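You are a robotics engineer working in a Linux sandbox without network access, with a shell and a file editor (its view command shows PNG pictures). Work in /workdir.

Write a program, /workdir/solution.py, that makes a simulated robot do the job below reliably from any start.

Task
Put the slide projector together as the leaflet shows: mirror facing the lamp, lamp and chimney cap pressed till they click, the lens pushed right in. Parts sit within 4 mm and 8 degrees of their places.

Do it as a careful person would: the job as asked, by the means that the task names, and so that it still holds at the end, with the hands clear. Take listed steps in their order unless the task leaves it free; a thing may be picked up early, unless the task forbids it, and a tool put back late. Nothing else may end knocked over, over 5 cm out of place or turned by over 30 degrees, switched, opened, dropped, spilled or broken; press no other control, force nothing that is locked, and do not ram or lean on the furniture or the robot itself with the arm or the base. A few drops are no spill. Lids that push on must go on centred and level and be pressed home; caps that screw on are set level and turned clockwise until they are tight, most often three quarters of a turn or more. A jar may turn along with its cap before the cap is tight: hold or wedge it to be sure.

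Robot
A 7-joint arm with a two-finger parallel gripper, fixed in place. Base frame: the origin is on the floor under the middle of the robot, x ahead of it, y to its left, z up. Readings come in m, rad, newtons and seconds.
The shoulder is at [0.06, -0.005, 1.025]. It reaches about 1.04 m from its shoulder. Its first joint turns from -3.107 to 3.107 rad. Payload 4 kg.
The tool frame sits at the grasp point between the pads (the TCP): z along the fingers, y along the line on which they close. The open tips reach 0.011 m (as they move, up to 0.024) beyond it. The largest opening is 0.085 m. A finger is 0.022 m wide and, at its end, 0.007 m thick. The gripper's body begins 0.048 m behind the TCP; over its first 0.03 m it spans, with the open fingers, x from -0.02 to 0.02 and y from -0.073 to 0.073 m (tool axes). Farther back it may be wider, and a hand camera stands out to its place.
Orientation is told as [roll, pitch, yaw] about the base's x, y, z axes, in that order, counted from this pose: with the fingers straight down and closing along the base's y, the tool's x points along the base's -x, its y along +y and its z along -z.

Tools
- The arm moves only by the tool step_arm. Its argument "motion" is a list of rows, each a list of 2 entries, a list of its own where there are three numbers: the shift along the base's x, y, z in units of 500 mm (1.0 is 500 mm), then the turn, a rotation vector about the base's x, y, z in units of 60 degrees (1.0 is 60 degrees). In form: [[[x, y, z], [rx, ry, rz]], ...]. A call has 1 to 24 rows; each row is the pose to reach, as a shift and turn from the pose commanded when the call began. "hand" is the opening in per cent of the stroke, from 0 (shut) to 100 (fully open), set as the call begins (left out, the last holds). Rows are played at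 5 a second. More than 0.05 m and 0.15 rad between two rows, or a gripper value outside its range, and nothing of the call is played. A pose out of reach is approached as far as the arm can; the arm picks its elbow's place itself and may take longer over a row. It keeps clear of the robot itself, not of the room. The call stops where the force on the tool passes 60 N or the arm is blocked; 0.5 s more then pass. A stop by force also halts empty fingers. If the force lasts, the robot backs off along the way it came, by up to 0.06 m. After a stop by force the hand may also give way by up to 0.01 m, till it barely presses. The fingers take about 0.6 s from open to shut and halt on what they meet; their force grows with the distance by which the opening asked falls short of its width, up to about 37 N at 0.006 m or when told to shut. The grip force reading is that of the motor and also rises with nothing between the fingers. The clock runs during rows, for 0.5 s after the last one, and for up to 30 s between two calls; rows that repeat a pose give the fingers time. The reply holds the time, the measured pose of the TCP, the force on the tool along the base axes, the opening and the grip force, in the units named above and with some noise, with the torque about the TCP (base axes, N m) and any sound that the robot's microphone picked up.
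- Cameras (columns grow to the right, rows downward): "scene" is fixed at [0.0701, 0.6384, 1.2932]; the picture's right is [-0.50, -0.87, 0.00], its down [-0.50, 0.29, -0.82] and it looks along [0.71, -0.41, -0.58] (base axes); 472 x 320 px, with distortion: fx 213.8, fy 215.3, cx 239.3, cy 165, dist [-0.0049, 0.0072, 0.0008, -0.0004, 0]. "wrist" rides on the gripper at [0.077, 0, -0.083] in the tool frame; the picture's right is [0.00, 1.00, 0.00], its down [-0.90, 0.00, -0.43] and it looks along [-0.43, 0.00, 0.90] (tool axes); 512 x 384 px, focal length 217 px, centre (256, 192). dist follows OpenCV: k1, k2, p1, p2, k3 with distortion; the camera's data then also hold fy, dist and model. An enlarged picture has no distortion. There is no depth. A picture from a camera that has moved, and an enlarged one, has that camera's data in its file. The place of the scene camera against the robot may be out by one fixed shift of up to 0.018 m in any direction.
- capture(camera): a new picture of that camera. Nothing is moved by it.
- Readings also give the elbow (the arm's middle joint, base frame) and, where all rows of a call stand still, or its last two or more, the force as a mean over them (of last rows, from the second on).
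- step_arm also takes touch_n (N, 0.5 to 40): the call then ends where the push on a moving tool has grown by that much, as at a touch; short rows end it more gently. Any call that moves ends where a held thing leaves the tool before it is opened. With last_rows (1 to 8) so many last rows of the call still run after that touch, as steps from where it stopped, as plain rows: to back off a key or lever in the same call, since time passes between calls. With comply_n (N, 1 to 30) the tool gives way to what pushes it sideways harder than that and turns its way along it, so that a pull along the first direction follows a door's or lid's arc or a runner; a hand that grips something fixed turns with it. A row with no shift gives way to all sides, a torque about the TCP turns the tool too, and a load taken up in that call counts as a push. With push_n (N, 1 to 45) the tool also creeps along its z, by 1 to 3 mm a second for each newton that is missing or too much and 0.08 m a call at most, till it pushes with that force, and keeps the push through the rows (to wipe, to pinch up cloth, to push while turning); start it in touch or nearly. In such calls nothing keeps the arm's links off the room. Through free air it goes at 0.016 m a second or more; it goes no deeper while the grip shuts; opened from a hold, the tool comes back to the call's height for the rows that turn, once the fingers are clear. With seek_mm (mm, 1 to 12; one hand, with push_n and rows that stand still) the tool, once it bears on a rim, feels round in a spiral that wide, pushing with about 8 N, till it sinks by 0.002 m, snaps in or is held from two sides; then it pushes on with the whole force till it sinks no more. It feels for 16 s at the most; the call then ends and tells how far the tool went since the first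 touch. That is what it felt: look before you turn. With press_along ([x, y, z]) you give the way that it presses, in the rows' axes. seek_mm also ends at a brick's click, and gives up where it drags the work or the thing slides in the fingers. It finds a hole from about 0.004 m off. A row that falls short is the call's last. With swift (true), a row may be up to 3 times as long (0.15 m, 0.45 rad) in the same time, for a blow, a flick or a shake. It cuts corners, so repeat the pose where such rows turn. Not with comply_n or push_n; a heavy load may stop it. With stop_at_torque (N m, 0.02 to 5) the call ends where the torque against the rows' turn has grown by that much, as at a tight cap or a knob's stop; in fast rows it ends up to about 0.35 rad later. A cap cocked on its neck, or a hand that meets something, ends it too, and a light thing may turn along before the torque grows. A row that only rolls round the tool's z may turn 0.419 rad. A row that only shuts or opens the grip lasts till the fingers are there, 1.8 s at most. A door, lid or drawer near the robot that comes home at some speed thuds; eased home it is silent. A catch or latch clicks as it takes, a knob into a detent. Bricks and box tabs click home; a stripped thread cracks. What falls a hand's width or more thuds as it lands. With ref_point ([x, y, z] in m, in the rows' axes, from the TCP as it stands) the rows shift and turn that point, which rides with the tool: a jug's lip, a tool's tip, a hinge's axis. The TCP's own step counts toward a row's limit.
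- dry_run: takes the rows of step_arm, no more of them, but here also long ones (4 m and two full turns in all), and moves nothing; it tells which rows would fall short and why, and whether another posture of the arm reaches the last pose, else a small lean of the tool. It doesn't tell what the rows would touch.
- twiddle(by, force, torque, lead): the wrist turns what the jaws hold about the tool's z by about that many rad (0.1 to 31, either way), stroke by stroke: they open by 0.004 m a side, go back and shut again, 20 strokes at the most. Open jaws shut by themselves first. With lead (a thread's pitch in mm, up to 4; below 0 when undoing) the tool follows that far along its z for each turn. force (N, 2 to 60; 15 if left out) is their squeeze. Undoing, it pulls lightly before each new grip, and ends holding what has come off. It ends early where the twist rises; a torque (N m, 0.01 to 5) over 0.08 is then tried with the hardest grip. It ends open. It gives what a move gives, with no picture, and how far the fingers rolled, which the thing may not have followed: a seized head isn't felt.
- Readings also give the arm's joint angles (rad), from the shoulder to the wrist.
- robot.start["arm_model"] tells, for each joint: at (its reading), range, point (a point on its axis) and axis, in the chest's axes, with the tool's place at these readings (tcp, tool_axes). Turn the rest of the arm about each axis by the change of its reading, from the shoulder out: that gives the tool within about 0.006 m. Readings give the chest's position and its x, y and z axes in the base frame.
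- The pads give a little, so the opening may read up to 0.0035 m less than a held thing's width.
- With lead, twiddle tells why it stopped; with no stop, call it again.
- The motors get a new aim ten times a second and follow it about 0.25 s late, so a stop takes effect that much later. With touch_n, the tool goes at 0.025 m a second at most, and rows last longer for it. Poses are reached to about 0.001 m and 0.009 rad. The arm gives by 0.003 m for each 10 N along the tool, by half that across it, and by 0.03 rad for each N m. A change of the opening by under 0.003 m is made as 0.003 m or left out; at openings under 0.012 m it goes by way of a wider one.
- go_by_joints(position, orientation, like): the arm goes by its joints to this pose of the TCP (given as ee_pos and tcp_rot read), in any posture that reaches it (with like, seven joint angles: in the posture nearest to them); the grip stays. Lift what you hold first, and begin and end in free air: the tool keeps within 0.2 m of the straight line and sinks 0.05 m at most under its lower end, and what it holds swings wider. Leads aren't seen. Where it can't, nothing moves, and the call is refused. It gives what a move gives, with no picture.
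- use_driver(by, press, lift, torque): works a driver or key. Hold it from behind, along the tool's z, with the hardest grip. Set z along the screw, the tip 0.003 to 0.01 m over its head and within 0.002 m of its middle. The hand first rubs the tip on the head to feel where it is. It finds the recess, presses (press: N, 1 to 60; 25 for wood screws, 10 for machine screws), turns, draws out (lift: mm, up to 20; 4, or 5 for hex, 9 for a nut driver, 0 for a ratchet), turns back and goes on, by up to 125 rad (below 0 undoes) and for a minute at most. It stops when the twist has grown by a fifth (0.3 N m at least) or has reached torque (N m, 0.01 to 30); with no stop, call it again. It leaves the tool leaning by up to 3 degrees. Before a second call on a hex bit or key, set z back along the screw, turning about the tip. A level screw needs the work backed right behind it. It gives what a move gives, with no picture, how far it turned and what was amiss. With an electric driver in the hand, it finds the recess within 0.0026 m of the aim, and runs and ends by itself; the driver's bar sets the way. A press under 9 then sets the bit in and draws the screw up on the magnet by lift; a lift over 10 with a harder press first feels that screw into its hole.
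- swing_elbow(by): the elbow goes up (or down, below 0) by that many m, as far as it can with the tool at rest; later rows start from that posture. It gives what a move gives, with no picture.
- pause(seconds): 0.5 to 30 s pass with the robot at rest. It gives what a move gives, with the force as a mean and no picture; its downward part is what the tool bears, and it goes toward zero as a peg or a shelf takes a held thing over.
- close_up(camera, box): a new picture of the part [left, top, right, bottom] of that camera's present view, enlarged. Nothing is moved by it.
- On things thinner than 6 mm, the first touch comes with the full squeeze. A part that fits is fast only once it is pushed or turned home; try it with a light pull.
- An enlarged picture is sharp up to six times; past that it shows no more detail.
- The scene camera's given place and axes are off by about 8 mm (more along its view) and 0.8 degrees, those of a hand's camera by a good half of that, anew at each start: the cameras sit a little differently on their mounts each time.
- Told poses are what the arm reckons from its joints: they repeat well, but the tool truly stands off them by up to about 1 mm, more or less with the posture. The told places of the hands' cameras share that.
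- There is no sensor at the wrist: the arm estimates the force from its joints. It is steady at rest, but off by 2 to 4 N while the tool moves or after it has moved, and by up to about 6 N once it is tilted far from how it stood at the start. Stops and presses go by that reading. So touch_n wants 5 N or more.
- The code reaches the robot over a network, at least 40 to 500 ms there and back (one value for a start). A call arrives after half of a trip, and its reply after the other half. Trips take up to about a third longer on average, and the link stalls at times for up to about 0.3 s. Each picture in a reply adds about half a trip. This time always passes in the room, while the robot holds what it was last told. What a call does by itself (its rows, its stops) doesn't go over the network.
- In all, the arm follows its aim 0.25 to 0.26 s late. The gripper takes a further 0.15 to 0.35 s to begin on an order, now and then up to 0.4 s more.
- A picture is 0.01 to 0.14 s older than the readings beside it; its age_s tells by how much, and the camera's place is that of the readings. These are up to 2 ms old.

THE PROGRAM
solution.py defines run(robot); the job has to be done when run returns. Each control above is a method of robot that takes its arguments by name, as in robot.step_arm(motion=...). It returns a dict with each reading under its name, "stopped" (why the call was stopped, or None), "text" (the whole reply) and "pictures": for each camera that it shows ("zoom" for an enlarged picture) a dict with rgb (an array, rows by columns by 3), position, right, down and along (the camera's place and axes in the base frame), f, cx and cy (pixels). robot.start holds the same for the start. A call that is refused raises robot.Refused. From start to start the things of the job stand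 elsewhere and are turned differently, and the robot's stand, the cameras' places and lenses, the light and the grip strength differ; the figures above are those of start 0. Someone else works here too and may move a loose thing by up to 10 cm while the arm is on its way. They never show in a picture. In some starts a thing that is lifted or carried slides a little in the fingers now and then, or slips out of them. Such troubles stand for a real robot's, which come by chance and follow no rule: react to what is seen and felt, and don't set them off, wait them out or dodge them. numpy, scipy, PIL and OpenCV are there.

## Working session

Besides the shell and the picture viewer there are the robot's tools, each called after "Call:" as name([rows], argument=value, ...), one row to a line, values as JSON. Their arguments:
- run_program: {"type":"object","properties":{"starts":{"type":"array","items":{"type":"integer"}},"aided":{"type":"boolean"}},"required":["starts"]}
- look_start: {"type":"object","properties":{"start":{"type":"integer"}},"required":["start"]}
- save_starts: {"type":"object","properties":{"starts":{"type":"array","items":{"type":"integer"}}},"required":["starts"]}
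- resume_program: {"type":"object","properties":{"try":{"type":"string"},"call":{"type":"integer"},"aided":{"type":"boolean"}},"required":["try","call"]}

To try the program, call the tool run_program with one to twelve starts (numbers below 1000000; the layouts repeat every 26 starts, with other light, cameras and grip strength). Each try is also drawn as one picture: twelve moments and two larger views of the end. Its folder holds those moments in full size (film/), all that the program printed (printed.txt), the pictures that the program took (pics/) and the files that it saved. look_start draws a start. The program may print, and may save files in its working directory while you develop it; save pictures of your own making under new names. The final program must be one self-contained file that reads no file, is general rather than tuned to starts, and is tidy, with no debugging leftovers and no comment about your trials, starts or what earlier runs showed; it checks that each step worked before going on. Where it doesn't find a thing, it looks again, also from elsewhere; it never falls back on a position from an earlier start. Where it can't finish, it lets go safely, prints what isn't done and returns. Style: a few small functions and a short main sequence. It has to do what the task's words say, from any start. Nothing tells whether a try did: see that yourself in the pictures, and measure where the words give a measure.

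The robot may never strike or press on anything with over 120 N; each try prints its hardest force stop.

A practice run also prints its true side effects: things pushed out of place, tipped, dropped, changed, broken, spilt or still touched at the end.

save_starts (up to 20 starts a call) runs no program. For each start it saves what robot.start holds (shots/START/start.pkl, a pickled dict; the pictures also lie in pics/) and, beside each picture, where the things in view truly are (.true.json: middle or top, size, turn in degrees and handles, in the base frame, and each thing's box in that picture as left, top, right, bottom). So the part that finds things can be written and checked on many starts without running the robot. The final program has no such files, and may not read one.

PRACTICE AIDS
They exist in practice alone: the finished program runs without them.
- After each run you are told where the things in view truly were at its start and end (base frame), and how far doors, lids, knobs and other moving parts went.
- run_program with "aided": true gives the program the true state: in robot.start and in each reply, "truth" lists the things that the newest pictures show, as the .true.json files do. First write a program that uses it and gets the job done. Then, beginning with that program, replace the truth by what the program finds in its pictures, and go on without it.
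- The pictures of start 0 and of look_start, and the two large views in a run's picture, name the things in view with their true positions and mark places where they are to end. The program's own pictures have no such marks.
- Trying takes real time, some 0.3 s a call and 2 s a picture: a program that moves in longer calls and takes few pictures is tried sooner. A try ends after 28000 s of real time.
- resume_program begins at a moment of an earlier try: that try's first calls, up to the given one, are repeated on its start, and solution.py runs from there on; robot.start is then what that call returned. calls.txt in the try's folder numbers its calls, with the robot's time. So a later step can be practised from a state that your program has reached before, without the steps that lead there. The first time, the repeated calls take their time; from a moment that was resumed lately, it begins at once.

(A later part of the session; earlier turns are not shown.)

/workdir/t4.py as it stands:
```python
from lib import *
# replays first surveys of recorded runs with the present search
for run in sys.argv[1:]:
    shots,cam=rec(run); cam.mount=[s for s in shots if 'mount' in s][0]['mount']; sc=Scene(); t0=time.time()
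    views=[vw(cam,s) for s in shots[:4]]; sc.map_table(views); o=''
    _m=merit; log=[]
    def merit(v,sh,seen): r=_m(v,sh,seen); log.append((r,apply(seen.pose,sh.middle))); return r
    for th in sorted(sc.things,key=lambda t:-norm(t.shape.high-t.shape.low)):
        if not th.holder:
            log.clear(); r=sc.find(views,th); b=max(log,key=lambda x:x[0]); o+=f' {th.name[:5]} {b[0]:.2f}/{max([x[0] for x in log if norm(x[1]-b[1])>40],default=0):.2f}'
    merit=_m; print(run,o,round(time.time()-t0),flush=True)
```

```bash
cd /workdir && cat src/b_models.py src/d_arm.py src/e_kit.py src/g_plan.py
```

```text
# ---------------------------------------------------------------- the kit and the gripper

TABLE = 740.0
DECK = 23.2  # the top of the projector's base


def plate(colour, sides=(-1, 1)):
    """A frame with a round glass that shows on these sides."""
    return Shape(box(colour, span(7.7), span(49.3), (0, 70.3)),
                 rims=[bore((side * 3.85, 0, 45.9), 20.1, side * X) for side in sides])


MIRROR, CONDENSER, FILTER = plate(BLACK, [1]), plate(GOLD), plate(GREEN)
BASE = Shape(
    box(SLATE, span(250), span(103.8), (2, DECK)),
    box(SLATE, (85.4, 124.7), span(51.2), (DECK, 83)),
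    *[box(STEEL, (-112, 39), span(5.7, y), (DECK, 29)) for y in (-33.7, 33.7)],
    rims=[*[slot(span(8.9, x), span(50.9), DECK) for x in (-100, -30, -2, 26)],
          slot(span(13.1, 66), span(51.2), DECK), bore((-66, 0, DECK), 11.3, Z),
          bore((85.4, 0, 53.3), 16.7, -X), bore((124.7, 0, 53.3), 16.9, X)])
HOOD = Shape(box(SLATE, span(158.3), span(79.7), (0, 69.3)),
             lathe(SLATE, (20.1, 69.3), (20.1, 89.4), x=-29.6),
             rims=[bore((-29.6, 0, 89.4), 17, Z), bore((79.2, 0, 29.8), 19.8, X)])
CARRIER = Shape(box(RED, span(11.9), span(50, 31), (0, 16)),
                box(RED, span(11.9), span(125.2), (16, 28.6)),
                *[box(RED, span(11.9), y, (28.6, 57.4)) for y in ((-62.6, -50.1), span(24), (50.1, 62.6))])
LAMP = Shape(lathe(STEEL, (9.5, 0), (11, 1.5), (11, 20)),
             lathe(WHITE, (11.3, 20), (12.5, 23), (12.5, 60)),
             lathe(BLACK, (12.5, 60), (11.8, 65.5), (4.9, 71)))
CAP = Shape(lathe(BLACK, (16, 0), (16, 7.5)), lathe(BLACK, (23.9, 7.5), (23.9, 18.4), (16, 23)))
LENS = Shape(lathe(STEEL, (14.2, 0), (16, 2), (16, 38.2)), lathe(BLACK, (19.7, 38.2), (19.7, 57.3)))
SLIDE = Shape(box(WHITE, span(3), span(49.6), (0, 49.5)))
OPTICS_BLOCK = Shape(box(WOOD, span(199.2), span(79.7), (0, 19.6)), rims=[bore((77.8, 0, 19.6), 11.4, Z)])
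SLIDE_BLOCK = Shape(box(WOOD, span(199.9), span(110.1), (0, 19.4)))
LEAFLET = Shape(placed(turned(Y, 26.5), box(WHITE, (0, 3), span(421), (0, 297))))
LEAFLET_ROOM = placed(turned(Y, 26.5), box(ANY, (-8, 12), span(450), (-5, 310)))

DOWN = pose(turn=np.diag([-1.0, 1.0, -1.0]))  # the tool with its fingers straight down
FULL_OPENING = 85.3


def tip_depth(opening):
    """How far the fingertips reach beyond the TCP."""
    return np.sqrt(57.5 ** 2 - (opening / 2 - 5.7) ** 2) - 33


def pad_marks():
    """The pale sides of the two open pads, by which the camera finds its place on the hand."""
    tip, half = tip_depth(FULL_OPENING), FULL_OPENING / 2
    sides = [box(ANY, (10.9, 11), (k * (half + 1.45), k * (half + 6.6)), (tip - 36.9, tip - 3)) for k in (-1, 1)]
    return Shape(*sides, rims=[line((-10.8, y, tip - 36), (-10.8, y, tip - 3), X, X) for y in (-half, half)])


@lru_cache(maxsize=None)
def gripper(opening):
    """The fingers and the palm, in the tool frame."""
    tip, half = tip_depth(opening), opening / 2
    fingers = [(11, 0, 7, 0, 37.5), (11, 7, 13, 7, 38), (13.5, 2, 20, 38, 45), (13.5, 2, 33, 45, 60)]
    solids = [box(BLACK, span(2 * x), (side * (half + y0), side * (half + y1)), (tip - z0, tip - z1))
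              for x, y0, y1, z0, z1 in fingers for side in (-1, 1)]
    link, spread_by = box(BLACK, span(39), span(14), (0, 64)), np.arcsin((half - 5.7) / 57.5)
    links = [placed(pose((0, side * 12.7, -78), -side * spread_by * X), link) for side in (-1, 1)]
    return Shape(*solids, *links, box(BLACK, span(39), span(150), (-48, -90)))


@lru_cache(maxsize=None)
def hand(opening):
    """The gripper, and the wrist and the camera with room to spare, in the tool frame."""
    return Shape(*gripper(opening).solids,
                 lathe(BLACK, (53, -370), (51, -125), (46, -84)),
                 box(BLACK, (-62, -37), span(44), (-72, -140)),
                 box(BLACK, (40, 75), span(30), (-100, -135)),
                 box(BLACK, (40, 96), span(100), (-128, -200)),
                 placed(pose((77, 0, -83)) @ turned(Y, -25.5), box(BLACK, span(40), span(40), (3, -44))))


# ---------------------------------------------------------------- moving the arm

SHOULDER, UPPER_ARM, FOREARM, HAND = np.array([60, 0, 1025.0]), 420.8, 314.3, 309.5


def joints(T):
    """The elbow's and the three wrist angles for these tool poses, with the elbow up."""
    wrist = T[..., :3, 3] - HAND * T[..., :3, 2] - SHOULDER
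    bend = (norm(wrist, axis=-1) ** 2 - UPPER_ARM ** 2 - FOREARM ** 2) / (2 * UPPER_ARM * FOREARM)
    elbow = np.arccos(np.clip(bend, -1, 1))
    drop = np.arctan2(UPPER_ARM * np.sin(elbow), FOREARM + UPPER_ARM * np.cos(elbow))[..., None]
    side = unit(np.cross(Z, wrist))
    fore = np.cos(drop) * unit(wrist) + np.sin(drop) * np.cross(side, unit(wrist))
    M = np.stack([np.cross(side, fore), side, fore], -2) @ T[..., :3, :3]
    return (elbow, np.arctan2(M[..., 1, 2], M[..., 0, 2]), np.arccos(np.clip(M[..., 2, 2], -1, 1)),
            np.arctan2(M[..., 2, 1], M[..., 2, 0]))


def slack(T):
    """How far (rad) the arm stays from the limits of its reach; below 0 it is out of reach."""
    elbow, roll, pitch, spin = joints(T)
    return np.min([elbow - 0.3, 2.4 - elbow, 2.4 - abs(roll), pitch - 0.3, 1.95 - pitch, 3 - abs(spin)], 0)


def azimuth(point):
    """The direction from the shoulder to the point, in degrees."""
    return np.arctan2(point[1] - SHOULDER[1], point[0] - SHOULDER[0]) / DEG


def facing(point, lean, yaw):
    """The tool at this point, leant away from the robot and turned about its z, in degrees."""
    return pose(point) @ turned(Z, azimuth(point)) @ turned(Y, -lean) @ turned(Z, yaw) @ DOWN


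def lean_and_yaw(T):
    """The tool's lean from straight down (a rotation vector), and its yaw before leaning."""
    axis = np.cross(-Z, T[:3, 2])
    lean = unit(axis) * np.arctan2(norm(axis), -T[2, 2])
    upright = pose(turn=-lean) @ T @ DOWN
    return lean, np.arctan2(upright[1, 0], upright[0, 0])


def glide(A, B, stride):
    """The poses that lead from A to B, turning the way round that the last joint allows."""
    (lean_a, yaw_a), (lean_b, yaw_b) = lean_and_yaw(A), lean_and_yaw(B)
    shift = B[:3, 3] - A[:3, 3]

    def poses(turn):
        count = max(norm(shift), 280 * (norm(lean_b - lean_a) + abs(turn))) / stride
        return np.array([pose(A[:3, 3] + t * shift, lean_a + t * (lean_b - lean_a))
                         @ pose(turn=(yaw_a + t * turn) * Z) @ DOWN
                         for t in np.linspace(0, 1, int(count) + 2)])

    turn = (yaw_b - yaw_a + np.pi) % (2 * np.pi) - np.pi
    spins = joints(poses(turn))[3]
    return poses(turn + spins[-1] - np.unwrap(spins)[-1])[1:]


def path(poses, stride):
    return np.concatenate([glide(A, B, stride) for A, B in zip(poses, poses[1:])])


class Arm:
    """The robot, in mm and pose matrices."""

    def __init__(self, robot):
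        self.robot, self.clicks = robot, 0
        self.note(robot.start)

    def note(self, reply, aim=None):
        """Notes a reply. The aim is kept where the tool stands on it as nearly as it can."""
        self.reply, self.width = reply, reply["grip_width"] * 1000
        self.clicks += "snap" in str(reply.get("heard"))
        turn = Rotation.from_euler("xyz", reply["tcp_rot"]).as_matrix()
        self.pose = pose(np.array(reply["ee_pos"]) * 1000, turn) @ DOWN
        limit = np.repeat([0.6, 0.005], 3)
        self.aim = self.pose if aim is None else nudge(self.pose, np.clip(change(self.pose, aim), -limit, limit))

    def play(self, poses, **options):
        """Plays one call's rows; tells whether it ran to its end."""
        rows = [change(self.aim, T) for T in poses]
        motion = [[list(row[:3] / 500), list(row[3:] / (60 * DEG))] for row in rows]
        self.note(self.robot.step_arm(motion=motion, **options), poses[-1])
        if "out of reach" in self.reply["text"]:
            raise Trouble("a pose was out of reach")
        return not self.reply["stopped"]

    def reach(self, *goals, stride=40, **options):
        """Goes through the goals in straight lines; tells whether it got there unstopped."""
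        rows = [*path([self.aim, *goals], stride), goals[-1]]
        return all(self.play(part, **options) for part in np.array_split(rows, (len(rows) + 19) // 20))

    def move(self, *goals, **options):
        if not self.reach(*goals, **options):
            raise Trouble(f"the arm stopped: {self.reply['stopped']}")

    def grip(self, opening):
        self.play([self.aim] * 2, hand=float(np.clip(opening / FULL_OPENING * 100, 0, 100)))

    def push(self, direction, force, rows=8, **options):
        self.play([self.aim] * rows, push_n=force, press_along=list(direction), **options)

    def press(self, direction, most, done):
        """Pushes harder and harder till done() or up to this force, and eases off again."""
        force = 0
        while force < most and not done():
            force = min(force + 10, most)
            self.push(direction, force)
        if force > 10:
            self.push(direction, 6, rows=5)

    def swing_to(self, T):
        """Goes to a pose high over the table by the joints, into the posture with the elbow up."""
        elbow, roll, pitch, spin = map(float, joints(T))
        like = [azimuth(T[:3, 3] - HAND * T[:3, 2]) * DEG, 0.3, 0, elbow, roll, pitch, spin]
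        orientation = Rotation.from_matrix((T @ DOWN)[:3, :3]).as_euler("xyz")
        self.note(self.robot.go_by_joints(position=list(T[:3, 3] / 1000), orientation=list(orientation), like=like))

    def raise_elbow(self):
        """Brings the elbow back up if it has sunk to one side."""
        side = unit(np.cross(Z, self.pose[:3, 3] - HAND * self.pose[:3, 2] - SHOULDER))
        if abs(side @ (np.array(self.reply["elbow"]) * 1000 - SHOULDER)) > 70:
            self.note(self.robot.swing_elbow(by=0.2), self.aim)


# ---------------------------------------------------------------- what goes where

# The fingers close to this width round a point of the part, their tips so far past it.
Grip = namedtuple("Grip", "point width bite yaws")

ROUND, ACROSS, FACES = tuple(range(0, 360, 15)), (0, 180), (90, 270)
UPRIGHT, LYING = [np.eye(4)], [turned(Y, 90)]
ANY_SIDE = [turned(Y, angle) for angle in (0, 90, 180, 270)] + [turned(X, 90), turned(X, -90)]


@dataclass(eq=False)
class Seat:
    """A place for a part, and how deep and towards where it is open, in its holder's frame."""
    holder: object
    place: np.ndarray
    depth: float = 0
    mouth: tuple = (0, 0, 1)

    @property
    def pose(self):
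        return self.holder.pose @ self.place

    @property
    def out(self):
        return self.holder.pose[:3, :3] @ self.mouth

    def turns(self, angles):
        """The same seat with the part turned about its own z by each of these angles."""
        return [replace(self, place=self.place @ turned(Z, angle)) for angle in angles]


@dataclass(eq=False)
class Thing:
    """A thing in the room. Its place is kept in the frame of its holder, if it has been found."""
    name: str
    shape: Shape = None
    home: Seat = None
    packing: Seat = None
    grips: tuple = ()
    crown: tuple = None  # where it is pressed
    force: float = 0  # the hardest push that it gets
    twins: tuple = (0,)  # the turns about its z that leave it as it was
    clicks: bool = False
    clicked: bool = False
    holder: object = None
    place: np.ndarray = None
    level: bool = True  # whether it stands or lies flat
    last_seen: np.ndarray = None

    @property
    def pose(self):
        return self.holder.pose @ self.place if self.holder else self.place

    @property
    def body(self):
        return self.shape, self.pose

    @property
    def carriers(self):
        """The thing itself, its holder, and so on down to the table or the arm."""
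        return [self] + (self.holder.carriers if isinstance(self.holder, Thing) else [self.holder])

    @property
    def nearest_home(self):
        return min(self.home.turns(self.twins), key=lambda seat: norm(seat.pose - self.pose))

    @property
    def misfit(self):
        """How far the part is from its home: across its seat and out of it (mm), and in degrees."""
        offset = inv(self.nearest_home.pose) @ self.pose
        shift = apply(offset, self.shape.middle) - self.shape.middle
        angle = np.arccos(min(offset[2, 2], 1)) if self.twins == ROUND else norm(change(np.eye(4), offset)[3:])
        return norm(shift[:2]), shift[2], angle / DEG

    @property
    def entered(self):
        """Whether the part stands straight in its home, however deep."""
        if self.holder is not self.home.holder:
            return False
        across, _, angle = self.misfit
        return self.clicked or (across < 3 and angle < 6)

    @property
    def seated(self):
        return self.entered and (self.clicked if self.clicks else self.misfit[1] < 2.5)

    @property
    def fallen(self):
        """Whether it is a part that has been lost, and may lie in any way."""
        return bool(self.home) and self.last_seen is not None

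    @property
    def in_place(self):
        return not self.home or self.entered

    @property
    def out(self):
        """The direction in which the part comes out of where it is."""
        return self.home.out if self.holder is self.home.holder else Z

    def settle(self, T, holder=None):
        self.holder = holder or self.holder
        self.place = inv(self.holder.pose) @ T

    def lose(self):
        self.last_seen, self.holder = apply(self.pose, self.shape.middle), None


def kit():
    """The things that stay where they are, and the parts in the leaflet's order."""
    base, leaflet = Thing("base", BASE), Thing("leaflet", LEAFLET)
    slides, optics = Thing("slide block", SLIDE_BLOCK), Thing("optics block", OPTICS_BLOCK)

    def optic(name, shape, x, packed_x, twins=(0, 180)):
        grips = (Grip((0, 0, 54), 49.3, 9, ACROSS), Grip((0, 0, 63), 49.3, 8, ACROSS), Grip((0, 0, 63), 7.7, 8, FACES),
                 Grip((0, 0, 38), 49.3, 8, ACROSS), Grip((0, 0, 12), 49.3, 8, ACROSS))
        return Thing(name, shape, Seat(base, pose((x, 0, 8)), 16), Seat(optics, pose((packed_x, 0, 4)), 16),
                     grips, (0, 0, 70.3), 30, twins)

    def slide(name, y, packed_x):
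        grips = (Grip((0, 0, 46), 3, 7, FACES), Grip((0, 0, 46), 49.6, 3, ACROSS), Grip((0, 0, 25), 49.6, 3, ACROSS))
        return Thing(name, SLIDE, Seat(carrier, pose((0, y, 22)), 36), Seat(slides, pose((packed_x, 0, 4)), 16),
                     grips, (0, 0, 49.5), 10, (0, 180))

    lamp = Thing("lamp", LAMP, Seat(base, pose((-66, 0, 8.5)), 15), None,
                 (Grip((0, 0, 48), 25, 7, ROUND),), (0, 0, 71), 45, ROUND, clicks=True)
    hood = Thing("hood", HOOD, Seat(base, pose((-36.5, 0, 24)), 6), None,
                 (Grip((-29.6, 0, 80), 40, 8, FACES), Grip((-29.6, 0, 80), 40, 8, ROUND)), (8, 0, 69.3), 20)
    cap = Thing("chimney cap", CAP, Seat(hood, pose((-29.6, 0, 82.5)), 8), None,
                (Grip((0, 0, 13), 48, 8, ROUND),), (0, 0, 23), 45, ROUND, clicks=True)
    carrier = Thing("slide carrier", CARRIER, Seat(base, pose((66, -31, 8)), 16), Seat(slides, pose((-75, -11, 4)), 16),
                    (Grip((0, -8, 54), 12, 5, FACES),), (0, 31, 28.6), 30)
    lens = Thing("lens", LENS, Seat(base, pose((86, 0, 53.5)) @ turned(Y, 90), 39, (1, 0, 0)),
                 Seat(slides, pose((37, 0, 40.5)) @ turned(Y, 90), 10),
                 (Grip((0, 0, 52), 39.5, 9, ROUND), Grip((0, 0, 59), 39.5, 9, ROUND)), (0, 0, 57.3), 10, ROUND)
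    parts = [lamp, optic("mirror", MIRROR, -100, -34, (0,)), optic("rear condenser", CONDENSER, -30, -72),
             optic("front condenser", CONDENSER, 26, 4), optic("heat filter", FILTER, -2, 42), hood, cap,
             carrier, slide("first slide", 31, -29.7), slide("second slide", -31, 8.3), lens]
    return [base, leaflet, slides, optics], parts


# ---------------------------------------------------------------- planning grips and ways

# A way to hold a part: the tool's pose in the part's frame, and the width between the pads.
Hold = namedtuple("Hold", "tool width cost")
Move = namedtuple("Move", "hold seat cost")


def raised(T, height):
    return pose(height * Z) @ T


def clearance(bodies, obstacles):
    """The least distance from the bodies to the obstacles and the table, as far as it matters."""
    gaps = [apply(A, shape.corners)[:, 2].min() - TABLE for shape, A in bodies]
    for (shape, A), (other, B) in product(bodies, obstacles):
        points = apply(inv(B) @ A, shape.cloud)
        near = np.all((points > other.low - 40) & (points < other.high + 40), 1)
        if near.any():
            gap = min(other.distance(points[near]).min(), shape.distance(apply(inv(A) @ B, other.cloud)).min())
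            gaps.append(gap - 12 * (other is LEAFLET))
    return min(gaps)


@lru_cache(maxsize=None)
def holds(grips, firm=True):
    """Every way to use these grips: turned, tilted, less deep or, unless firm, with a corner of the pads."""
    found = []
    for rank, (point, width, bite, yaws) in enumerate(grips):
        less, least = min(bite, 3.5), min(bite, 2)
        bites = [(0, bite, 0), (0, less, 0.2)] + [(side * (11 - least), least, 0.6) for side in (-1, 1) if not firm]
        for yaw, tilt, (offset, depth, cost) in product(yaws, range(-135, 136, 15), bites):
            tool = pose(point) @ turned(Z, yaw) @ DOWN @ turned(Y, tilt) @ pose((offset, 0, depth - tip_depth(width)))
            found.append(Hold(tool, width, cost + 0.15 * rank))
    return found


def strain(tools):
    """How awkward these tool poses are: leaning, the camera low, the arm near its limits."""
    room = np.minimum(slack(tools), slack(raised(tools, 45)))
    slope, lean = abs(tools[..., 2, 1]), np.arccos(np.clip(-tools[..., 2, 2], -1, 1))
    cost = lean ** 2 + 2 * slope ** 2 + np.maximum(-tools[..., 2, 0], 0) + 2 * np.maximum(0.4 - room, 0)
    return np.where((room > 0.05) & (slope < 0.6) & (lean < 1.5), cost, np.inf)


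def approach(tool):
    """The way, as nearly up as can be, by which the open fingers leave what is between them."""
    return unit(Z - tool[:3, 1] * tool[2, 1])


def opening(tool, width, obstacles):
    """The widest opening with which the hand can come to this pose and leave it, or None."""
    if clearance([(hand(round(width)), tool)], []) > 0.8:
        for wide in (width + 14, width + 8, width + 4):
            shape = hand(int(np.ceil(wide)))
            if all(clearance([(shape, pose(gap * approach(tool)) @ tool)], obstacles) > 1.4 for gap in (0, 20, 45)):
                return wide
    return None


def way_out(shape, T, hold, out, obstacles):
    """How far a held part has to go from T in this direction to be in the clear, or None."""
    for gap in range(12, 130, 6):
        at = pose(gap * out) @ T
        if slack(at @ hold.tool) < 0.03 or clearance([(hand(round(hold.width)), at @ hold.tool)], obstacles) < 1.4:
            break
        if gap > 20 and clearance([(shape, at)], obstacles) > 7:
            return gap
    return None


def choose(shape, options, start, seats, obstacles, whim):
    """The easiest move, if any, by which one of the holds takes a part from its start to one of the seats.

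    The start is None if the part is held already. The first seat is preferred. Whim adds
    chance to the choice, so that a step that failed is tried in another way.
    """
    def fits(hold, at):
        return (opening(at.pose @ hold.tool, hold.width, obstacles + [(shape, at.pose)])
                and way_out(shape, at.pose, hold, at.out, obstacles))

    tools, liftable = np.array([hold.tool for hold in options]), {}
    costs = strain(np.array([seat.pose for seat in seats]) @ tools[:, None]) + 0.8 * (np.arange(len(seats)) > 0)
    costs += np.array([hold.cost + RANDOM.uniform(0, whim) for hold in options])[:, None]
    if start is not None:
        costs += strain(start.pose @ tools)[:, None]
    for i, j in zip(*np.unravel_index(np.argsort(costs, None)[:np.isfinite(costs).sum()], costs.shape)):
        if i not in liftable:
            liftable[i] = start is None or fits(options[i], start)
        if liftable[i] and fits(options[i], seats[j]):
            return Move(options[i], seats[j], costs[i, j])
    return None


def carried(load, T):
    return [(shape, T @ place) for shape, place in load]


def passable(poses, load, obstacles, margin):
    """Whether the arm can take the load through the poses, keeping as far off things as at the ends."""
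    margin = min(margin, *[clearance(carried(load, T), obstacles) - 1 for T in (poses[0], poses[-1])])
    steps = path(poses, 12)
    return (slack(steps).min() > min(0.02, slack(poses[0]) - 0.02)
            and all(clearance(carried(load, T), obstacles) > margin for T in steps))


def above(T, load, obstacles, extra=0):
    """A pose over T, drawn in or leant as the reach demands, from which the load passes over everything."""
    top = max(apply(B, shape.corners)[:, 2].max() for shape, B in obstacles if shape is not LEAFLET)
    (lean, yaw), outward = lean_and_yaw(T), turned(Z, azimuth(T[:3, 3]))[:3, 0]
    changes = product((0, 20, 50, 100, 200), (0, 5, 10, 20), (0, 0.2, 0.5, 1))
    for pull, tip, ease in sorted(changes, key=lambda sizes: np.dot(sizes, (1, 3, 100))):
        over = pose(T[:3, 3] - pull * outward, (1 - ease) * lean + tip * DEG * np.cross(outward, Z))
        over = over @ pose(turn=yaw * Z) @ DOWN
        lowest = min(apply(A, shape.corners)[:, 2].min() for shape, A in carried(load, over))
        over = raised(over, max(top + 20 + extra - lowest, 0))
        if (slack(over) > 0.1 and clearance(carried(load, over), obstacles) > 15
                and passable([T, over], load, obstacles, 8)):
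            return over
    raise Trouble("there is no room over the work")


def route(start, goal, load, obstacles):
    """The poses by which the load gets from start to goal without touching anything."""
    def inside(T):
        place = SHOULDER + 450 * turned(Z, azimuth(T[:3, 3]))[:3, 0]
        return pose((*place[:2], T[2, 3] + 20), lean_and_yaw(T)[1] * Z) @ DOWN

    if passable([start, goal], load, obstacles, 8 if norm((goal - start)[:2, 3]) < 90 else 25):
        return [goal]
    for extra in (0, 30, 70, 130):
        first, last = (above(T, load, obstacles, extra) for T in (start, goal))
        for vias in [first, last], [first, inside(first), inside(last), last]:
            if passable(vias, load, obstacles, 15):
                return [*vias, goal]
    raise Trouble("there is no clear way")
```

```bash
cd /workdir && cat src/h_steps.py; cat lib.py mk.sh dbg.py drop.py
```

```text
# ---------------------------------------------------------------- doing the work

ATTEMPTS = 8
NEAR_BOX, PAD_BOX = [96, 84, 416, 324], [128, 192, 384, 384]
LOOKOUTS = [(520, -270, 1230, 20), (640, -180, 1250, 32), (640, 180, 1250, 32), (520, 270, 1230, 20)]


class Builder:
    """Looks at the table and handles the parts."""

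    def __init__(self, robot):
        self.robot, self.arm, self.scene = robot, Arm(robot), Scene()
        self.camera = Camera(robot.start["pictures"]["wrist"], self.arm.pose)
        self.sample, self.whim, self.pulls = None, 0, 0

    @property
    def held(self):
        return next((part for part in self.scene.parts if part.holder is self.arm), None)

    @property
    def load(self):
        """The bodies that move with the tool, in its frame."""
        held = [(self.held.shape, self.held.place)] if self.held else []
        return [(hand(round(self.arm.width)), np.eye(4))] + held

    def picture(self, box=None):
        if box:
            return self.robot.close_up(camera="wrist", box=box)["pictures"]["zoom"]
        return self.robot.capture(camera="wrist")["pictures"]["wrist"]

    def view(self, picture, held=()):
        """A picture with the gripper and these held bodies blanked out."""
        view = View(self.camera, picture)
        return view.without(solids_of(carried([(gripper(round(self.arm.width)), np.eye(4)), *held], view.tool)))

    def look(self, box=NEAR_BOX):
        view = self.view(self.picture(box))
        self.arm.pose = view.tool
        return view

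    def travel(self, goal):
        """Goes to a pose by a clear way, the last stretch gently."""
        *vias, goal = route(self.arm.aim, goal, self.load, self.scene.standing())
        if norm((goal - (vias or [self.arm.aim])[-1])[:3, 3]) > 120:
            vias.append(glide((vias or [self.arm.aim])[-1], goal, 10)[-8])
        if vias:
            self.arm.move(*vias)
        self.arm.move(goal, touch_n=14)

    def viewpoint(self, T, thing):
        """The first pose at or round T from which the thing shows well, or else the best."""
        scene, sights = self.scene, []
        view = self.sample.without(solids_of([(gripper(round(self.arm.width)), self.sample.tool)]))
        shifts = [0 * X] + [gap * side for gap in (50, 100, 160) for side in circle(8)]
        for yaw, shift in product((0, 50, -50, 100, -100), shifts):
            tool = nudge(T, np.r_[shift, yaw * DEG * Z])
            if not sights or (slack(tool) > 0.1 and clearance(carried(self.load, tool), scene.standing()) > 15):
                others = carried(self.load[1:], tool) + scene.standing(thing)
                sights.append((visibility(view.seen_from(tool), scene.group(thing), thing.pose, others), tool))
                if sights[-1][0] > 0.15 * norm(thing.shape.high - thing.shape.low):
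                    break
        return max(sights, key=lambda sight: sight[0])[1]

    def fly(self, T):
        self.arm.move(*route(self.arm.aim, T, self.load, self.scene.standing()))

    def hover(self, T, thing):
        """Goes high over a pose, or to where the thing shows better, and looks round."""
        over = above(T, self.load, self.scene.standing())
        self.fly(self.viewpoint(over, thing.carriers[-2]) if thing else over)
        self.arm.raise_elbow()
        view = self.look(None)
        self.scene.watch(view)
        if thing:
            self.scene.track(view, thing)
        return view

    def survey(self):
        """Looks over the whole table from above; gives the views."""
        if not self.held:
            self.arm.grip(FULL_OPENING)
        pictures = []
        for *place, lean in LOOKOUTS:
            place = place + self.whim * RANDOM.uniform(-40, 40, 3)
            tool = facing(place, lean, 180) @ pose(-self.camera.told[:3, 3])
            if not pictures:
                self.arm.swing_to(tool)
            self.arm.move(tool)
            pictures.append(self.picture())
        self.camera.balance(pictures)
        self.sample = View(self.camera, pictures[0])
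        return [self.view(picture, self.load[1:]) for picture in pictures]

    def look_round(self, point, box=None):
        """Views of what is round a point, from three sides."""
        views, depth = [], max(apply(T, shape.corners)[:, 2].max() for shape, T in self.load)
        for yaw in (100, 180, 260):
            tools = [facing(point, lean, yaw) @ pose(-(130 + depth) * Z) for lean in (10, 20, 30, 40, 50)]
            tool = next((tool for tool in tools if slack(tool) > 0.15), None)
            if tool is not None:
                self.fly(above(tool, self.load, self.scene.standing()))
                views.append(self.view(self.picture(box), self.load[1:]))
        return views

    def take_stock(self, views):
        """Finds whatever has moved or is missing, looking closely where a part was last seen."""
        scene = self.scene
        scene.check(views)
        for thing in sorted(scene.things, key=lambda thing: -norm(thing.shape.high - thing.shape.low)):
            if not thing.holder:
                close = self.look_round((*thing.last_seen[:2], TABLE + 50)) if thing.fallen else []
                if not scene.find(views + close, thing) and thing is not scene.leaflet:
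                    raise Trouble(f"the {thing.name} is not in sight")

    def get_bearings(self):
        """Finds the camera's true place on the hand, and everything on the table."""
        scene, views = self.scene, self.survey()
        pad_view = View(self.camera, self.picture(PAD_BOX))
        find_pads(pad_view)
        scene.map_table(views)
        scene.find(views, scene.leaflet)
        if not scene.find(views, scene.base):
            raise Trouble("the base is not in sight")
        close = self.look_round(apply(scene.base.pose, DECK * Z), NEAR_BOX)
        scene.base.settle(calibrate(pad_view, views + close, scene.base.pose))
        for view in close:
            scene.track(view, scene.base)
        self.take_stock(views)

    def best_move(self, part, start, seats, firm):
        """The easiest move of the part into one of the seats, from where it is or from another seat."""
        options = holds(part.grips, firm)
        if start is self.held:
            start, options = None, [Hold(inv(part.place), self.arm.width, 0)]
        return choose(part.shape, options, start, seats, self.scene.standing(part), self.whim)

    def stopovers(self, part):
        """Seats in which the part can be put down, to be taken anew."""
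        scene, packings = self.scene, part.packing.turns((0, 180)) if part.packing else []
        rests = [rest for rest in (resting(part.shape, turn) for turn in ANY_SIDE) if steady(part.shape, rest)]
        rests = sorted(rests, key=lambda rest: -rest[2, :3] @ part.pose[2, :3])[:1 if part.level else 2]
        yield packings
        yield [Seat(scene.table, pose(spot) @ turned(Z, yaw) @ rest)
               for spot in scene.free_spots(part) for yaw in ROUND[::2] for rest in rests]

    def plan(self, part, firm):
        """The part's next move: home, or else to a stopover from which it can be brought home."""
        homes = part.home.turns(part.twins)
        direct = self.best_move(part, part, homes, firm)
        if direct:
            return direct
        for seats in self.stopovers(part):
            moves = [move for seat in seats if (move := self.best_move(part, part, [seat], firm))]
            moves = [move._replace(cost=move.cost + 2 * onward.cost) for move in moves
                     if (onward := self.best_move(part, move.seat, homes, firm))]
            if moves:
                return min(moves, key=lambda move: move.cost)
        return None

    def grasp(self, thing, hold):
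        """Closes the fingers on a thing with this hold."""
        arm, scene, up = self.arm, self.scene, approach(thing.pose @ hold.tool)

        def tool(gap):
            return pose(gap * up) @ thing.pose @ hold.tool

        self.hover(tool(30), thing)
        arm.grip(opening(tool(0), hold.width, scene.standing()) or hold.width + 4)
        self.travel(tool(30))
        scene.track(self.look(), thing)
        arm.move(tool(22), tool(0), touch_n=10)
        arm.grip(0)

    def let_go(self, *but):
        """Opens the fingers as far as there is room, and draws them off."""
        arm = self.arm
        arm.grip(opening(arm.pose, arm.width, self.scene.standing(*but)) or arm.width + 4)
        arm.move(pose(40 * approach(arm.pose)) @ arm.aim, stride=12)

    def pick(self, part, hold):
        """Takes the part with this hold and lifts it clear."""
        arm, scene = self.arm, self.scene
        self.grasp(part, hold)
        if abs(arm.width - hold.width) > 1.5 + 0.08 * hold.width:
            self.let_go(part)
            part.lose()
            raise Trouble(f"the fingers did not get the {part.name}")
        out, part.holder, part.place = part.out, arm, inv(hold.tool)
        gap = way_out(part.shape, part.pose, hold, out, scene.standing()) or 45
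        arm.move(pose(gap * out) @ arm.aim, stride=8)

    def check_hold(self, views, expected):
        """Sees how the part sits between the fingers, by views that have different things behind it."""
        sag = 0.6 + 2 * abs(self.arm.pose[2, 0])
        freedom = spread((sag, 0.3, 2.5), (0.5, 2, 0.5), lever=expected[:3, 3])
        views = [view.seen_from(np.eye(4)) for view in views]
        self.held.place = fit(views, self.held.shape, expected, freedom, widths=(1, 3)).pose

    def put(self, part, seat):
        """Carries the held part to a seat, pushes it in and lets go."""
        arm, scene = self.arm, self.scene

        def tool(gap):
            return pose(gap * seat.out) @ seat.pose @ inv(part.place)

        holder = seat.holder if seat.depth else None
        gap = way_out(part.shape, seat.pose, Hold(inv(part.place), arm.width, 0), seat.out, scene.standing())
        if not gap:
            raise Trouble(f"the {part.name} has shifted in the fingers")
        gripped, views = part.place, [self.hover(tool(gap), holder)]
        self.check_hold(views, gripped)
        self.travel(tool(gap))
        views.append(self.look())
        self.check_hold(views, gripped)
        if holder:
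            scene.track(views[-1], holder)
        arm.move(tool(seat.depth + 4), touch_n=8)
        self.insert(part, seat)
        part.settle(part.pose if seat.depth else seat.pose, seat.holder)
        part.level = part.shape is not LENS or seat.depth > 0
        self.let_go(part)

    def insert(self, part, seat):
        """Pushes the held part into the seat, feeling for the way in if it lands on the rim."""
        arm, out = self.arm, seat.out

        def gap():
            return (part.pose - seat.pose)[:3, 3] @ out

        def advance(force):
            arm.reach(pose(-(gap() + 2) * out) @ arm.aim, touch_n=force)

        clicks = arm.clicks
        advance(7)
        if seat.depth and gap() > max(seat.depth - 4, 3):
            arm.push(-out, 10, rows=2, seek_mm=5)
        if seat.depth and gap() > max(seat.depth - 4, 3):
            arm.move(pose(20 * out) @ arm.aim)
            raise Trouble(f"the {part.name} does not go in")
        if out[2] < 0.5:
            advance(part.force)
        elif seat.depth:
            arm.press(-out, min(part.force, 30), lambda: arm.clicks > clicks if part.clicks else gap() < 0.3)
        part.clicked = arm.clicks > clicks

    def hold_on(self, thing, grip):
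        """The easiest hold with this grip on a thing that stays where it is."""
        options = holds((grip,))
        costs = strain(thing.pose @ [hold.tool for hold in options]) + [hold.cost for hold in options]
        for i in np.argsort(costs)[:np.isfinite(costs).sum()]:
            if opening(thing.pose @ options[i].tool, grip.width, self.scene.standing()):
                return options[i]
        raise Trouble(f"the fingers cannot get at the {thing.name}")

    def press(self, part):
        """Presses a part home with the shut fingertips."""
        arm, scene = self.arm, self.scene
        hold = self.hold_on(part, Grip(tuple(part.crown + 3 * Z), 0, 0, ROUND))
        arm.grip(0)
        self.travel(raised(part.pose @ hold.tool, 20))
        scene.track(self.look(), part.holder)
        arm.move(raised(part.pose @ hold.tool, 8))
        arm.reach(raised(arm.aim, -35), touch_n=6)
        clicks, home = arm.clicks, apply(part.home.pose, part.crown)[2]

        def proud():
            return apply(arm.pose, gripper(0).corners)[:, 2].min() - home

        arm.press(-Z, part.force, lambda: arm.clicks > clicks if part.clicks else proud() < 1)
        part.clicked |= arm.clicks > clicks
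        part.settle(raised(part.pose, proud() - part.misfit[1]))
        arm.move(raised(arm.aim, 40), stride=12)

    def pinch(self, lens):
        """Squeezes the lens home against its standard, where a push would only shift the base."""
        base, front = self.scene.base, apply(lens.place, lens.crown)[0]
        self.grasp(base, self.hold_on(base, Grip(((85.4 + front) / 2, 0, 70), front - 85.4, 6, FACES)))
        self.arm.grip(0)
        self.let_go(base)

    def far_off(self, part, pulls):
        """Whether the part's home is near the end of the reach, and the base may be drawn in once more."""
        return not self.held and self.pulls < pulls and norm((part.home.pose[:3, 3] - SHOULDER)[:2]) > 680

    def draw_base_nearer(self):
        """Slides the base a little towards the robot by its standard."""
        arm, base = self.arm, self.scene.base
        self.pulls += 1
        self.grasp(base, self.hold_on(base, Grip((108, 0, 76), 51.2, 8, ACROSS)))
        place = inv(arm.pose) @ base.pose
        arm.move(pose(-26 * turned(Z, azimuth(base.pose[:3, 3]))[:3, 0]) @ arm.aim, stride=4)
        base.settle(pose((arm.pose @ place - base.pose)[:3, 3] * (1, 1, 0)) @ base.pose)
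        self.let_go(base)
        self.hover(arm.aim, base)

    def inspect(self, part):
        """Sees how a part sits in its home."""
        view, home = self.look(), part.nearest_home.pose
        self.scene.track(view, part.holder)
        guesses = [pose(part.misfit[1] * part.out) @ home, part.pose]
        self.scene.follow(view, part, guesses, spread((0.7, 0.7, 1.5), 1.5, home), 0.1)

    def advance(self, part):
        """Takes a part a step nearer to its home."""
        move = self.plan(part, True) or (not self.far_off(part, 2) and self.plan(part, False))
        if not move and self.far_off(part, 5):
            return self.draw_base_nearer()
        if not move:
            raise Trouble(f"there is no way to hold the {part.name}")
        if not self.held:
            self.pick(part, move.hold)
        self.put(part, move.seat)
        if move.seat.holder is part.home.holder:
            self.inspect(part)
            if not part.entered:
                raise Trouble(f"the {part.name} sits askew")

    def install(self, part):
        """Brings one part home."""
        while not part.entered:
            self.advance(part)
        if not part.seated:
            (self.pinch if part.shape is LENS else self.press)(part)
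            self.inspect(part)
        if not part.seated:
            raise Trouble(f"the {part.name} is not right home")
        part.place = part.nearest_home.place

    def rise(self):
        """Takes the hand up and out of the work."""
        arm, obstacles = self.arm, self.scene.standing()
        try:
            over = above(arm.aim, self.load, obstacles, 40) if obstacles else arm.aim
        except Trouble:
            over = raised(arm.aim, 100)
        arm.reach(over)
        place = SHOULDER + 450 * turned(Z, azimuth(arm.aim[:3, 3]))[:3, 0] + 50 * Z
        arm.move(pose(place, lean_and_yaw(arm.aim)[1] * Z) @ DOWN)

    def recover(self):
        """Looks afresh at what the hand holds and where everything is."""
        if self.held:
            self.arm.grip(0)
            if self.arm.width < 1.5:
                self.held.lose()
        self.rise()
        if self.scene.top is not None:
            self.take_stock(self.survey())

    def persist(self, step, *args):
        """Does a step, and after a trouble looks round and tries it again in another way."""
        for attempt in range(ATTEMPTS):
            self.whim = min(0.3 * max(attempt - 1, 0), 1)
            try:
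                if attempt:
                    self.recover()
                return step(*args)
            except (Trouble, self.robot.Refused) as trouble:
                print(f"Trouble: {trouble}")
        raise Trouble("it failed too often")


def run(robot):
    builder = Builder(robot)
    builder.persist(builder.get_bearings)
    for part in builder.scene.parts:
        builder.persist(builder.install, part)
    builder.rise()
import os,time,sys,glob,pickle,json
os.environ['OMP_NUM_THREADS']=os.environ['OPENBLAS_NUM_THREADS']='1'
exec(compile(''.join(open(f).read() for f in sorted(glob.glob('/workdir/src/[a-h]_*.py'))),'/workdir/solution.py','exec'))
np.set_printoptions(precision=2,suppress=True,linewidth=180)
def rec(run):
    d=pickle.load(open(sorted(glob.glob(f'/workdir/runs/{run}*/shots.pkl'),key=len)[0],'rb')); cam=Camera.__new__(Camera); vars(cam).update(d['camera']); return d['shots'],cam
def vw(cam,s):
    v=View(cam,s['pic']); return v.without(solids_of([(gripper(round(s['width'])),v.tool)]))
def draw(view,items,sc=1,col=(255,0,255),im=None):
    if im is None:
        im=np.uint8(np.clip(view.image*view.camera.table_rgb-8,0,255))[...,::-1].copy(); im=cv2.resize(im,None,fx=sc,fy=sc,interpolation=cv2.INTER_CUBIC)
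    for k,(sh,T) in enumerate(items):
        P=visible_edges(view,sh,T,items[:k]+items[k+1:])[0]
        for u,v in view.project(P)*sc-0.5: cv2.circle(im,(int(u*16),int(v*16)),8,col,-1,cv2.LINE_AA,4)
    return im
cat src/[a-h]_*.py "$@" > solution.py; python3 -m py_compile solution.py


# ======== debug harness
import builtins, pickle, time, traceback, os
_log=open('log.txt','w'); _t0=time.time()
np.set_printoptions(precision=1,suppress=True,linewidth=200)
def log(*a): builtins.print(*a,file=_log,flush=True)
D=SimpleNamespace(truth=[],n=0,shots=[],b=None,view=None,calls=0)
TN={'base':'projector base','leaflet':'projector leaflet','hood':'lamp hood','lamp':'projector lamp','mirror':'lamp mirror','lens':'projection lens','rear condenser':'condenser lens','front condenser':'condenser lens','first slide':'mountain slide','second slide':'mountain slide'}
def terr(th):
    c=[t for t in D.truth if t['name']==TN.get(th.name,th.name)]
    if not c or not th.carriers[-1]: return ''
    m=apply(th.pose,th.shape.middle); t=min(c,key=lambda t:norm(np.array(t['centre'])*1e3-m))
    yw=np.degrees(np.arctan2(th.pose[1,0],th.pose[0,0]))
    return f"err {m-np.array(t['centre'])*1e3} yaw {(yw-t['yaw']+180)%360-180:.1f} tilt {np.degrees(np.arccos(min(1,th.pose[2,2]))):.1f}/{t['tilt']}"
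class Spy:
    def __init__(s,r): s._r=r; s.start=r.start; s.Refused=r.Refused
    def __getattr__(s,name):
        def call(**k):
            r=getattr(s._r,name)(**k); D.calls+=1
            if r.get('pictures'):
                D.truth=r.get('truth') or []; p=list(r['pictures'].values())[0]
                D.shots.append(dict(call=D.calls,pic=p,truth=D.truth,width=D.b.arm.width,tool=D.b.arm.pose))
                log(f'  #{D.calls} pic', *[l for l in r['text'].split('\n') if 'heard' in l])
            else:
                skip=('time_s','ee_pos','tcp_rot','contact_force','torque','grip_width','grasp_force','joint angles','elbow','chest position','chest axes','mean force')
                extra=[l for l in r['text'].split('\n') if l.split(':')[0] not in skip and not l.startswith('joints allow')]
                o={a:(np.round(b,1) if not isinstance(b,str) else b) for a,b in k.items() if a not in('motion','position','orientation','like','press_along')}
                log(f"  #{D.calls} {r['time_s']}s {name if name!='step_arm' else len(k['motion'])}",*[f'{a}={b}' for a,b in o.items()],np.array(r['ee_pos'])*1e3,np.degrees(r['tcp_rot']).round(),'F',np.array(r['contact_force']),'w',round(r['grip_width']*1e3,1),'J',np.array(r['joint angles']),*extra)
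            return r
        return call
def wrap(cls,name,after=None,before=None):
    f=getattr(cls,name)
    def g(self,*a,**k):
        if before: before(self,*a)
        t=time.process_time(); r=f(self,*a,**k)
        if after: after(self,r,time.process_time()-t,*a)
        return r
    setattr(cls,name,g)
_fit=fit; D.finds=[]; D.merits=[]
def fit(views,shape,T,freedom,others=(),tries=4,widths=(1,)):
    r=_fit(views,shape,T,freedom,others,tries,widths)
    if len(widths)>1:
        D.shots[-1].setdefault('fits',[]).append((getattr(D,'what',''),T,r[0],r.agreement,freedom))
        log(f'      fit {r.agreement:.2f}',change(T,r[0])*[1,1,1,57.3,57.3,57.3],r.count,D.what)
    return r
_merit=merit
def merit(views,shape,seen):
    r=_merit(views,shape,seen); D.merits.append((r,seen)); D.merit=r; return r
def _state():
    if D.shots: D.shots[-1]['things']={t.name:(t.pose,getattr(t.holder,'name','arm' if t.holder is D.b.arm else 'table')) for t in D.b.scene.things if t.carriers[-1]}; D.shots[-1]['mount']=D.b.camera.mount
def _vb(self,view,th,*a): D.verbose=1; D.what=th.name; _state()
def _va(self,r,t,view,th,*a): D.verbose=0; log(f'    seen {th.name}',terr(th),f'{t:.1f}s'); _state()
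wrap(Scene,'follow',_va,_vb)
def _true_in_hand(th):
    c=[t for t in D.truth if t['name']==TN.get(th.name,th.name)]
    if not c: return ''
    m=apply(th.pose,th.shape.middle); t=min(c,key=lambda t:norm(np.array(t['centre'])*1e3-m))
    return np.array(apply(inv(D.b.arm.pose),np.array(t['centre'])*1e3))
def _hb(self,views,exp): D.what=self.held.name; _state()
def _ha(self,r,t,views,exp):
    th=self.held; tr=_true_in_hand(th); _state()
    if len(tr): log(f'    hold {th.name} slid',tr-apply(exp,th.shape.middle),'err',apply(th.place,th.shape.middle)-tr,terr(th)[-24:])
wrap(Builder,'check_hold',_ha,_hb)
_vi=View.__init__
def _vinit(self,cam,pic): _vi(self,cam,pic); self.call=next((s['call'] for s in D.shots if s['pic'] is pic),None)
View.__init__=_vinit
def _fb(sc,views,th):
    D.merits=[]; D.merit=0; D.lost=not th.holder
    D.finds.append(dict(name=th.name,call=D.calls,views=[(v.call,np.packbits(v.clear)) for v in views],top=sc.top,mount=D.b.camera.mount,rgb=D.b.camera.table_rgb,
        state={t.name:(getattr(t.holder,'name','arm' if t.holder is D.b.arm else 'table' if t.holder else None),t.place,t.level,t.last_seen,t.clicked) for t in sc.things}))
def _fa(sc,r,t,views,th):
    if r:
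        calls=[v.call for v in views]; D.truth=[x for s in D.shots if s['call'] in calls for x in s['truth']]
    log(f'    find {th.name} {int(D.lost)} {r} {D.merit:.2f}',getattr(th.holder,'name','level' if th.level else 'LOOSE') if r else '',terr(th) if r else '',f'{t:.1f}s')
wrap(Scene,'find',_fa,_fb)
wrap(Builder,'get_bearings',lambda s,r,t: log('   mount',change(s.camera.told,s.camera.mount)*[1,1,1,573,573,573],s.scene.base.pose[:3,3]))
wrap(Builder,'plan',lambda s,r,t,part,firm: log(f'   plan {part.name} {firm}',r and (r.hold.width,r.hold.cost,r.hold.tool[:3,2].round(2),getattr(r.seat.holder,'name','table'),round(r.cost,2)),f'{t:.1f}s'))
wrap(Builder,'install',lambda s,r,t,part: log(f'  INSTALLED {part.name}',D.mis,part.clicked),lambda s,part: log(f'== {part.name}  ({time.time()-_t0:.0f}s real)'))
for _n in ('pick','put','insert','press','survey','recover','pinch','draw_base_nearer','inspect'):
    if hasattr(Builder,_n): wrap(Builder,_n,(lambda n: lambda s,r,t,*a: log(f'   /{n}',np.array(a[0].misfit) if a and n in('insert','press','pinch') else ''))(_n),(lambda n: lambda s,*a: log(f'   {n}'))(_n))
wrap(Builder,'inspect',lambda s,r,t,p: setattr(D,'mis',np.array(p.misfit)))
def print(*a): log('  PRINT',*a)
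_init=Builder.__init__
def _i(self,robot): D.b=self; _init(self,robot)
Builder.__init__=_i
_ti=Trouble.__init__
def _tinit(self,*a): log('  !! TROUBLE',*a); _ti(self,*a)
Trouble.__init__=_tinit
_run=run
def run(robot):
    try: _run(Spy(robot))
    except Exception: log(traceback.format_exc()); builtins.print('CRASH',traceback.format_exc()[-60:])
    finally:
        log(f'end {time.time()-_t0:.0f}s real, cpu {time.process_time():.0f}')
        pickle.dump(dict(shots=D.shots,finds=D.finds,camera=D.b.camera and vars(D.b.camera)),open('shots.pkl','wb'))

# ======== practice: drop parts on purpose
_pick=Builder.pick; _dropped=set()
def _dpick(self,part,hold):
    _pick(self,part,hold); arm=self.arm
    if part.name in _dropped or D.rng.random()>0.8: return
    _dropped.add(part.name); up=D.rng.uniform(0,45); side=D.rng.choice([0,6,15,30])*circle(36)[D.rng.integers(36)]
    if up>8: arm.move(raised(arm.aim,up))
    arm.play(list(glide(arm.aim,pose(2*side+15*Z)@arm.aim,max(norm(side),8)*.7)),hand=float(min(100,(arm.width+12)/.853)))
    log(f'  DROP {part.name} up {up:.0f} side {norm(side):.0f}'); arm.move(raised(arm.aim,40)); raise Trouble('test drop')
Builder.pick=_dpick
def _run(robot):
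    b=Builder(robot); D.rng=np.random.default_rng(int(abs(b.arm.pose[:3,3].sum())*1000)+SEED); b.persist(b.get_bearings); bad=[]
    for part in list(b.scene.parts):
        if getattr(part.home.holder,'name','') in bad: continue
        try: b.persist(b.install,part)
        except Trouble:
            bad.append(part.name); log('  FAILED',part.name)
            if b.held: b.arm.grip(85)
            if part.holder is not b.scene.table: b.scene.parts.remove(part)
    builtins.print('failed',bad); b.rise()
SEED=0
ATTEMPTS=5
```

```bash
cd /workdir && ls runs | tail -30 | tr '\n' ' '; timeout 280 python3 t4.py 026_start10 2>&1 | tail -12
```

```text
019_start12 020_start12 021_start12 022_start12 023_start12 023_start13 023_start2 023_start4 024_start12 024_start13 024_start2 024_start4 025_start0 025_start12 025_start13 025_start14 025_start2 025_start4 026_start1 026_start10 026_start11 026_start18 026_start19 026_start22 026_start3 026_start5 026_start6 026_start7 026_start8 026_start9 Traceback (most recent call last):
  File "/workdir/t4.py", line 10, in <module>
    log.clear(); r=sc.find(views,th); b=max(log,key=lambda x:x[0]); o+=f' {th.name[:5]} {b[0]:.2f}/{max([x[0] for x in log if norm(x[1]-b[1])>40],default=0):.2f}'
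                                        ~~~^^^^^^^^^^^^^^^^^^^^^^^
ValueError: max() iterable argument is empty
```

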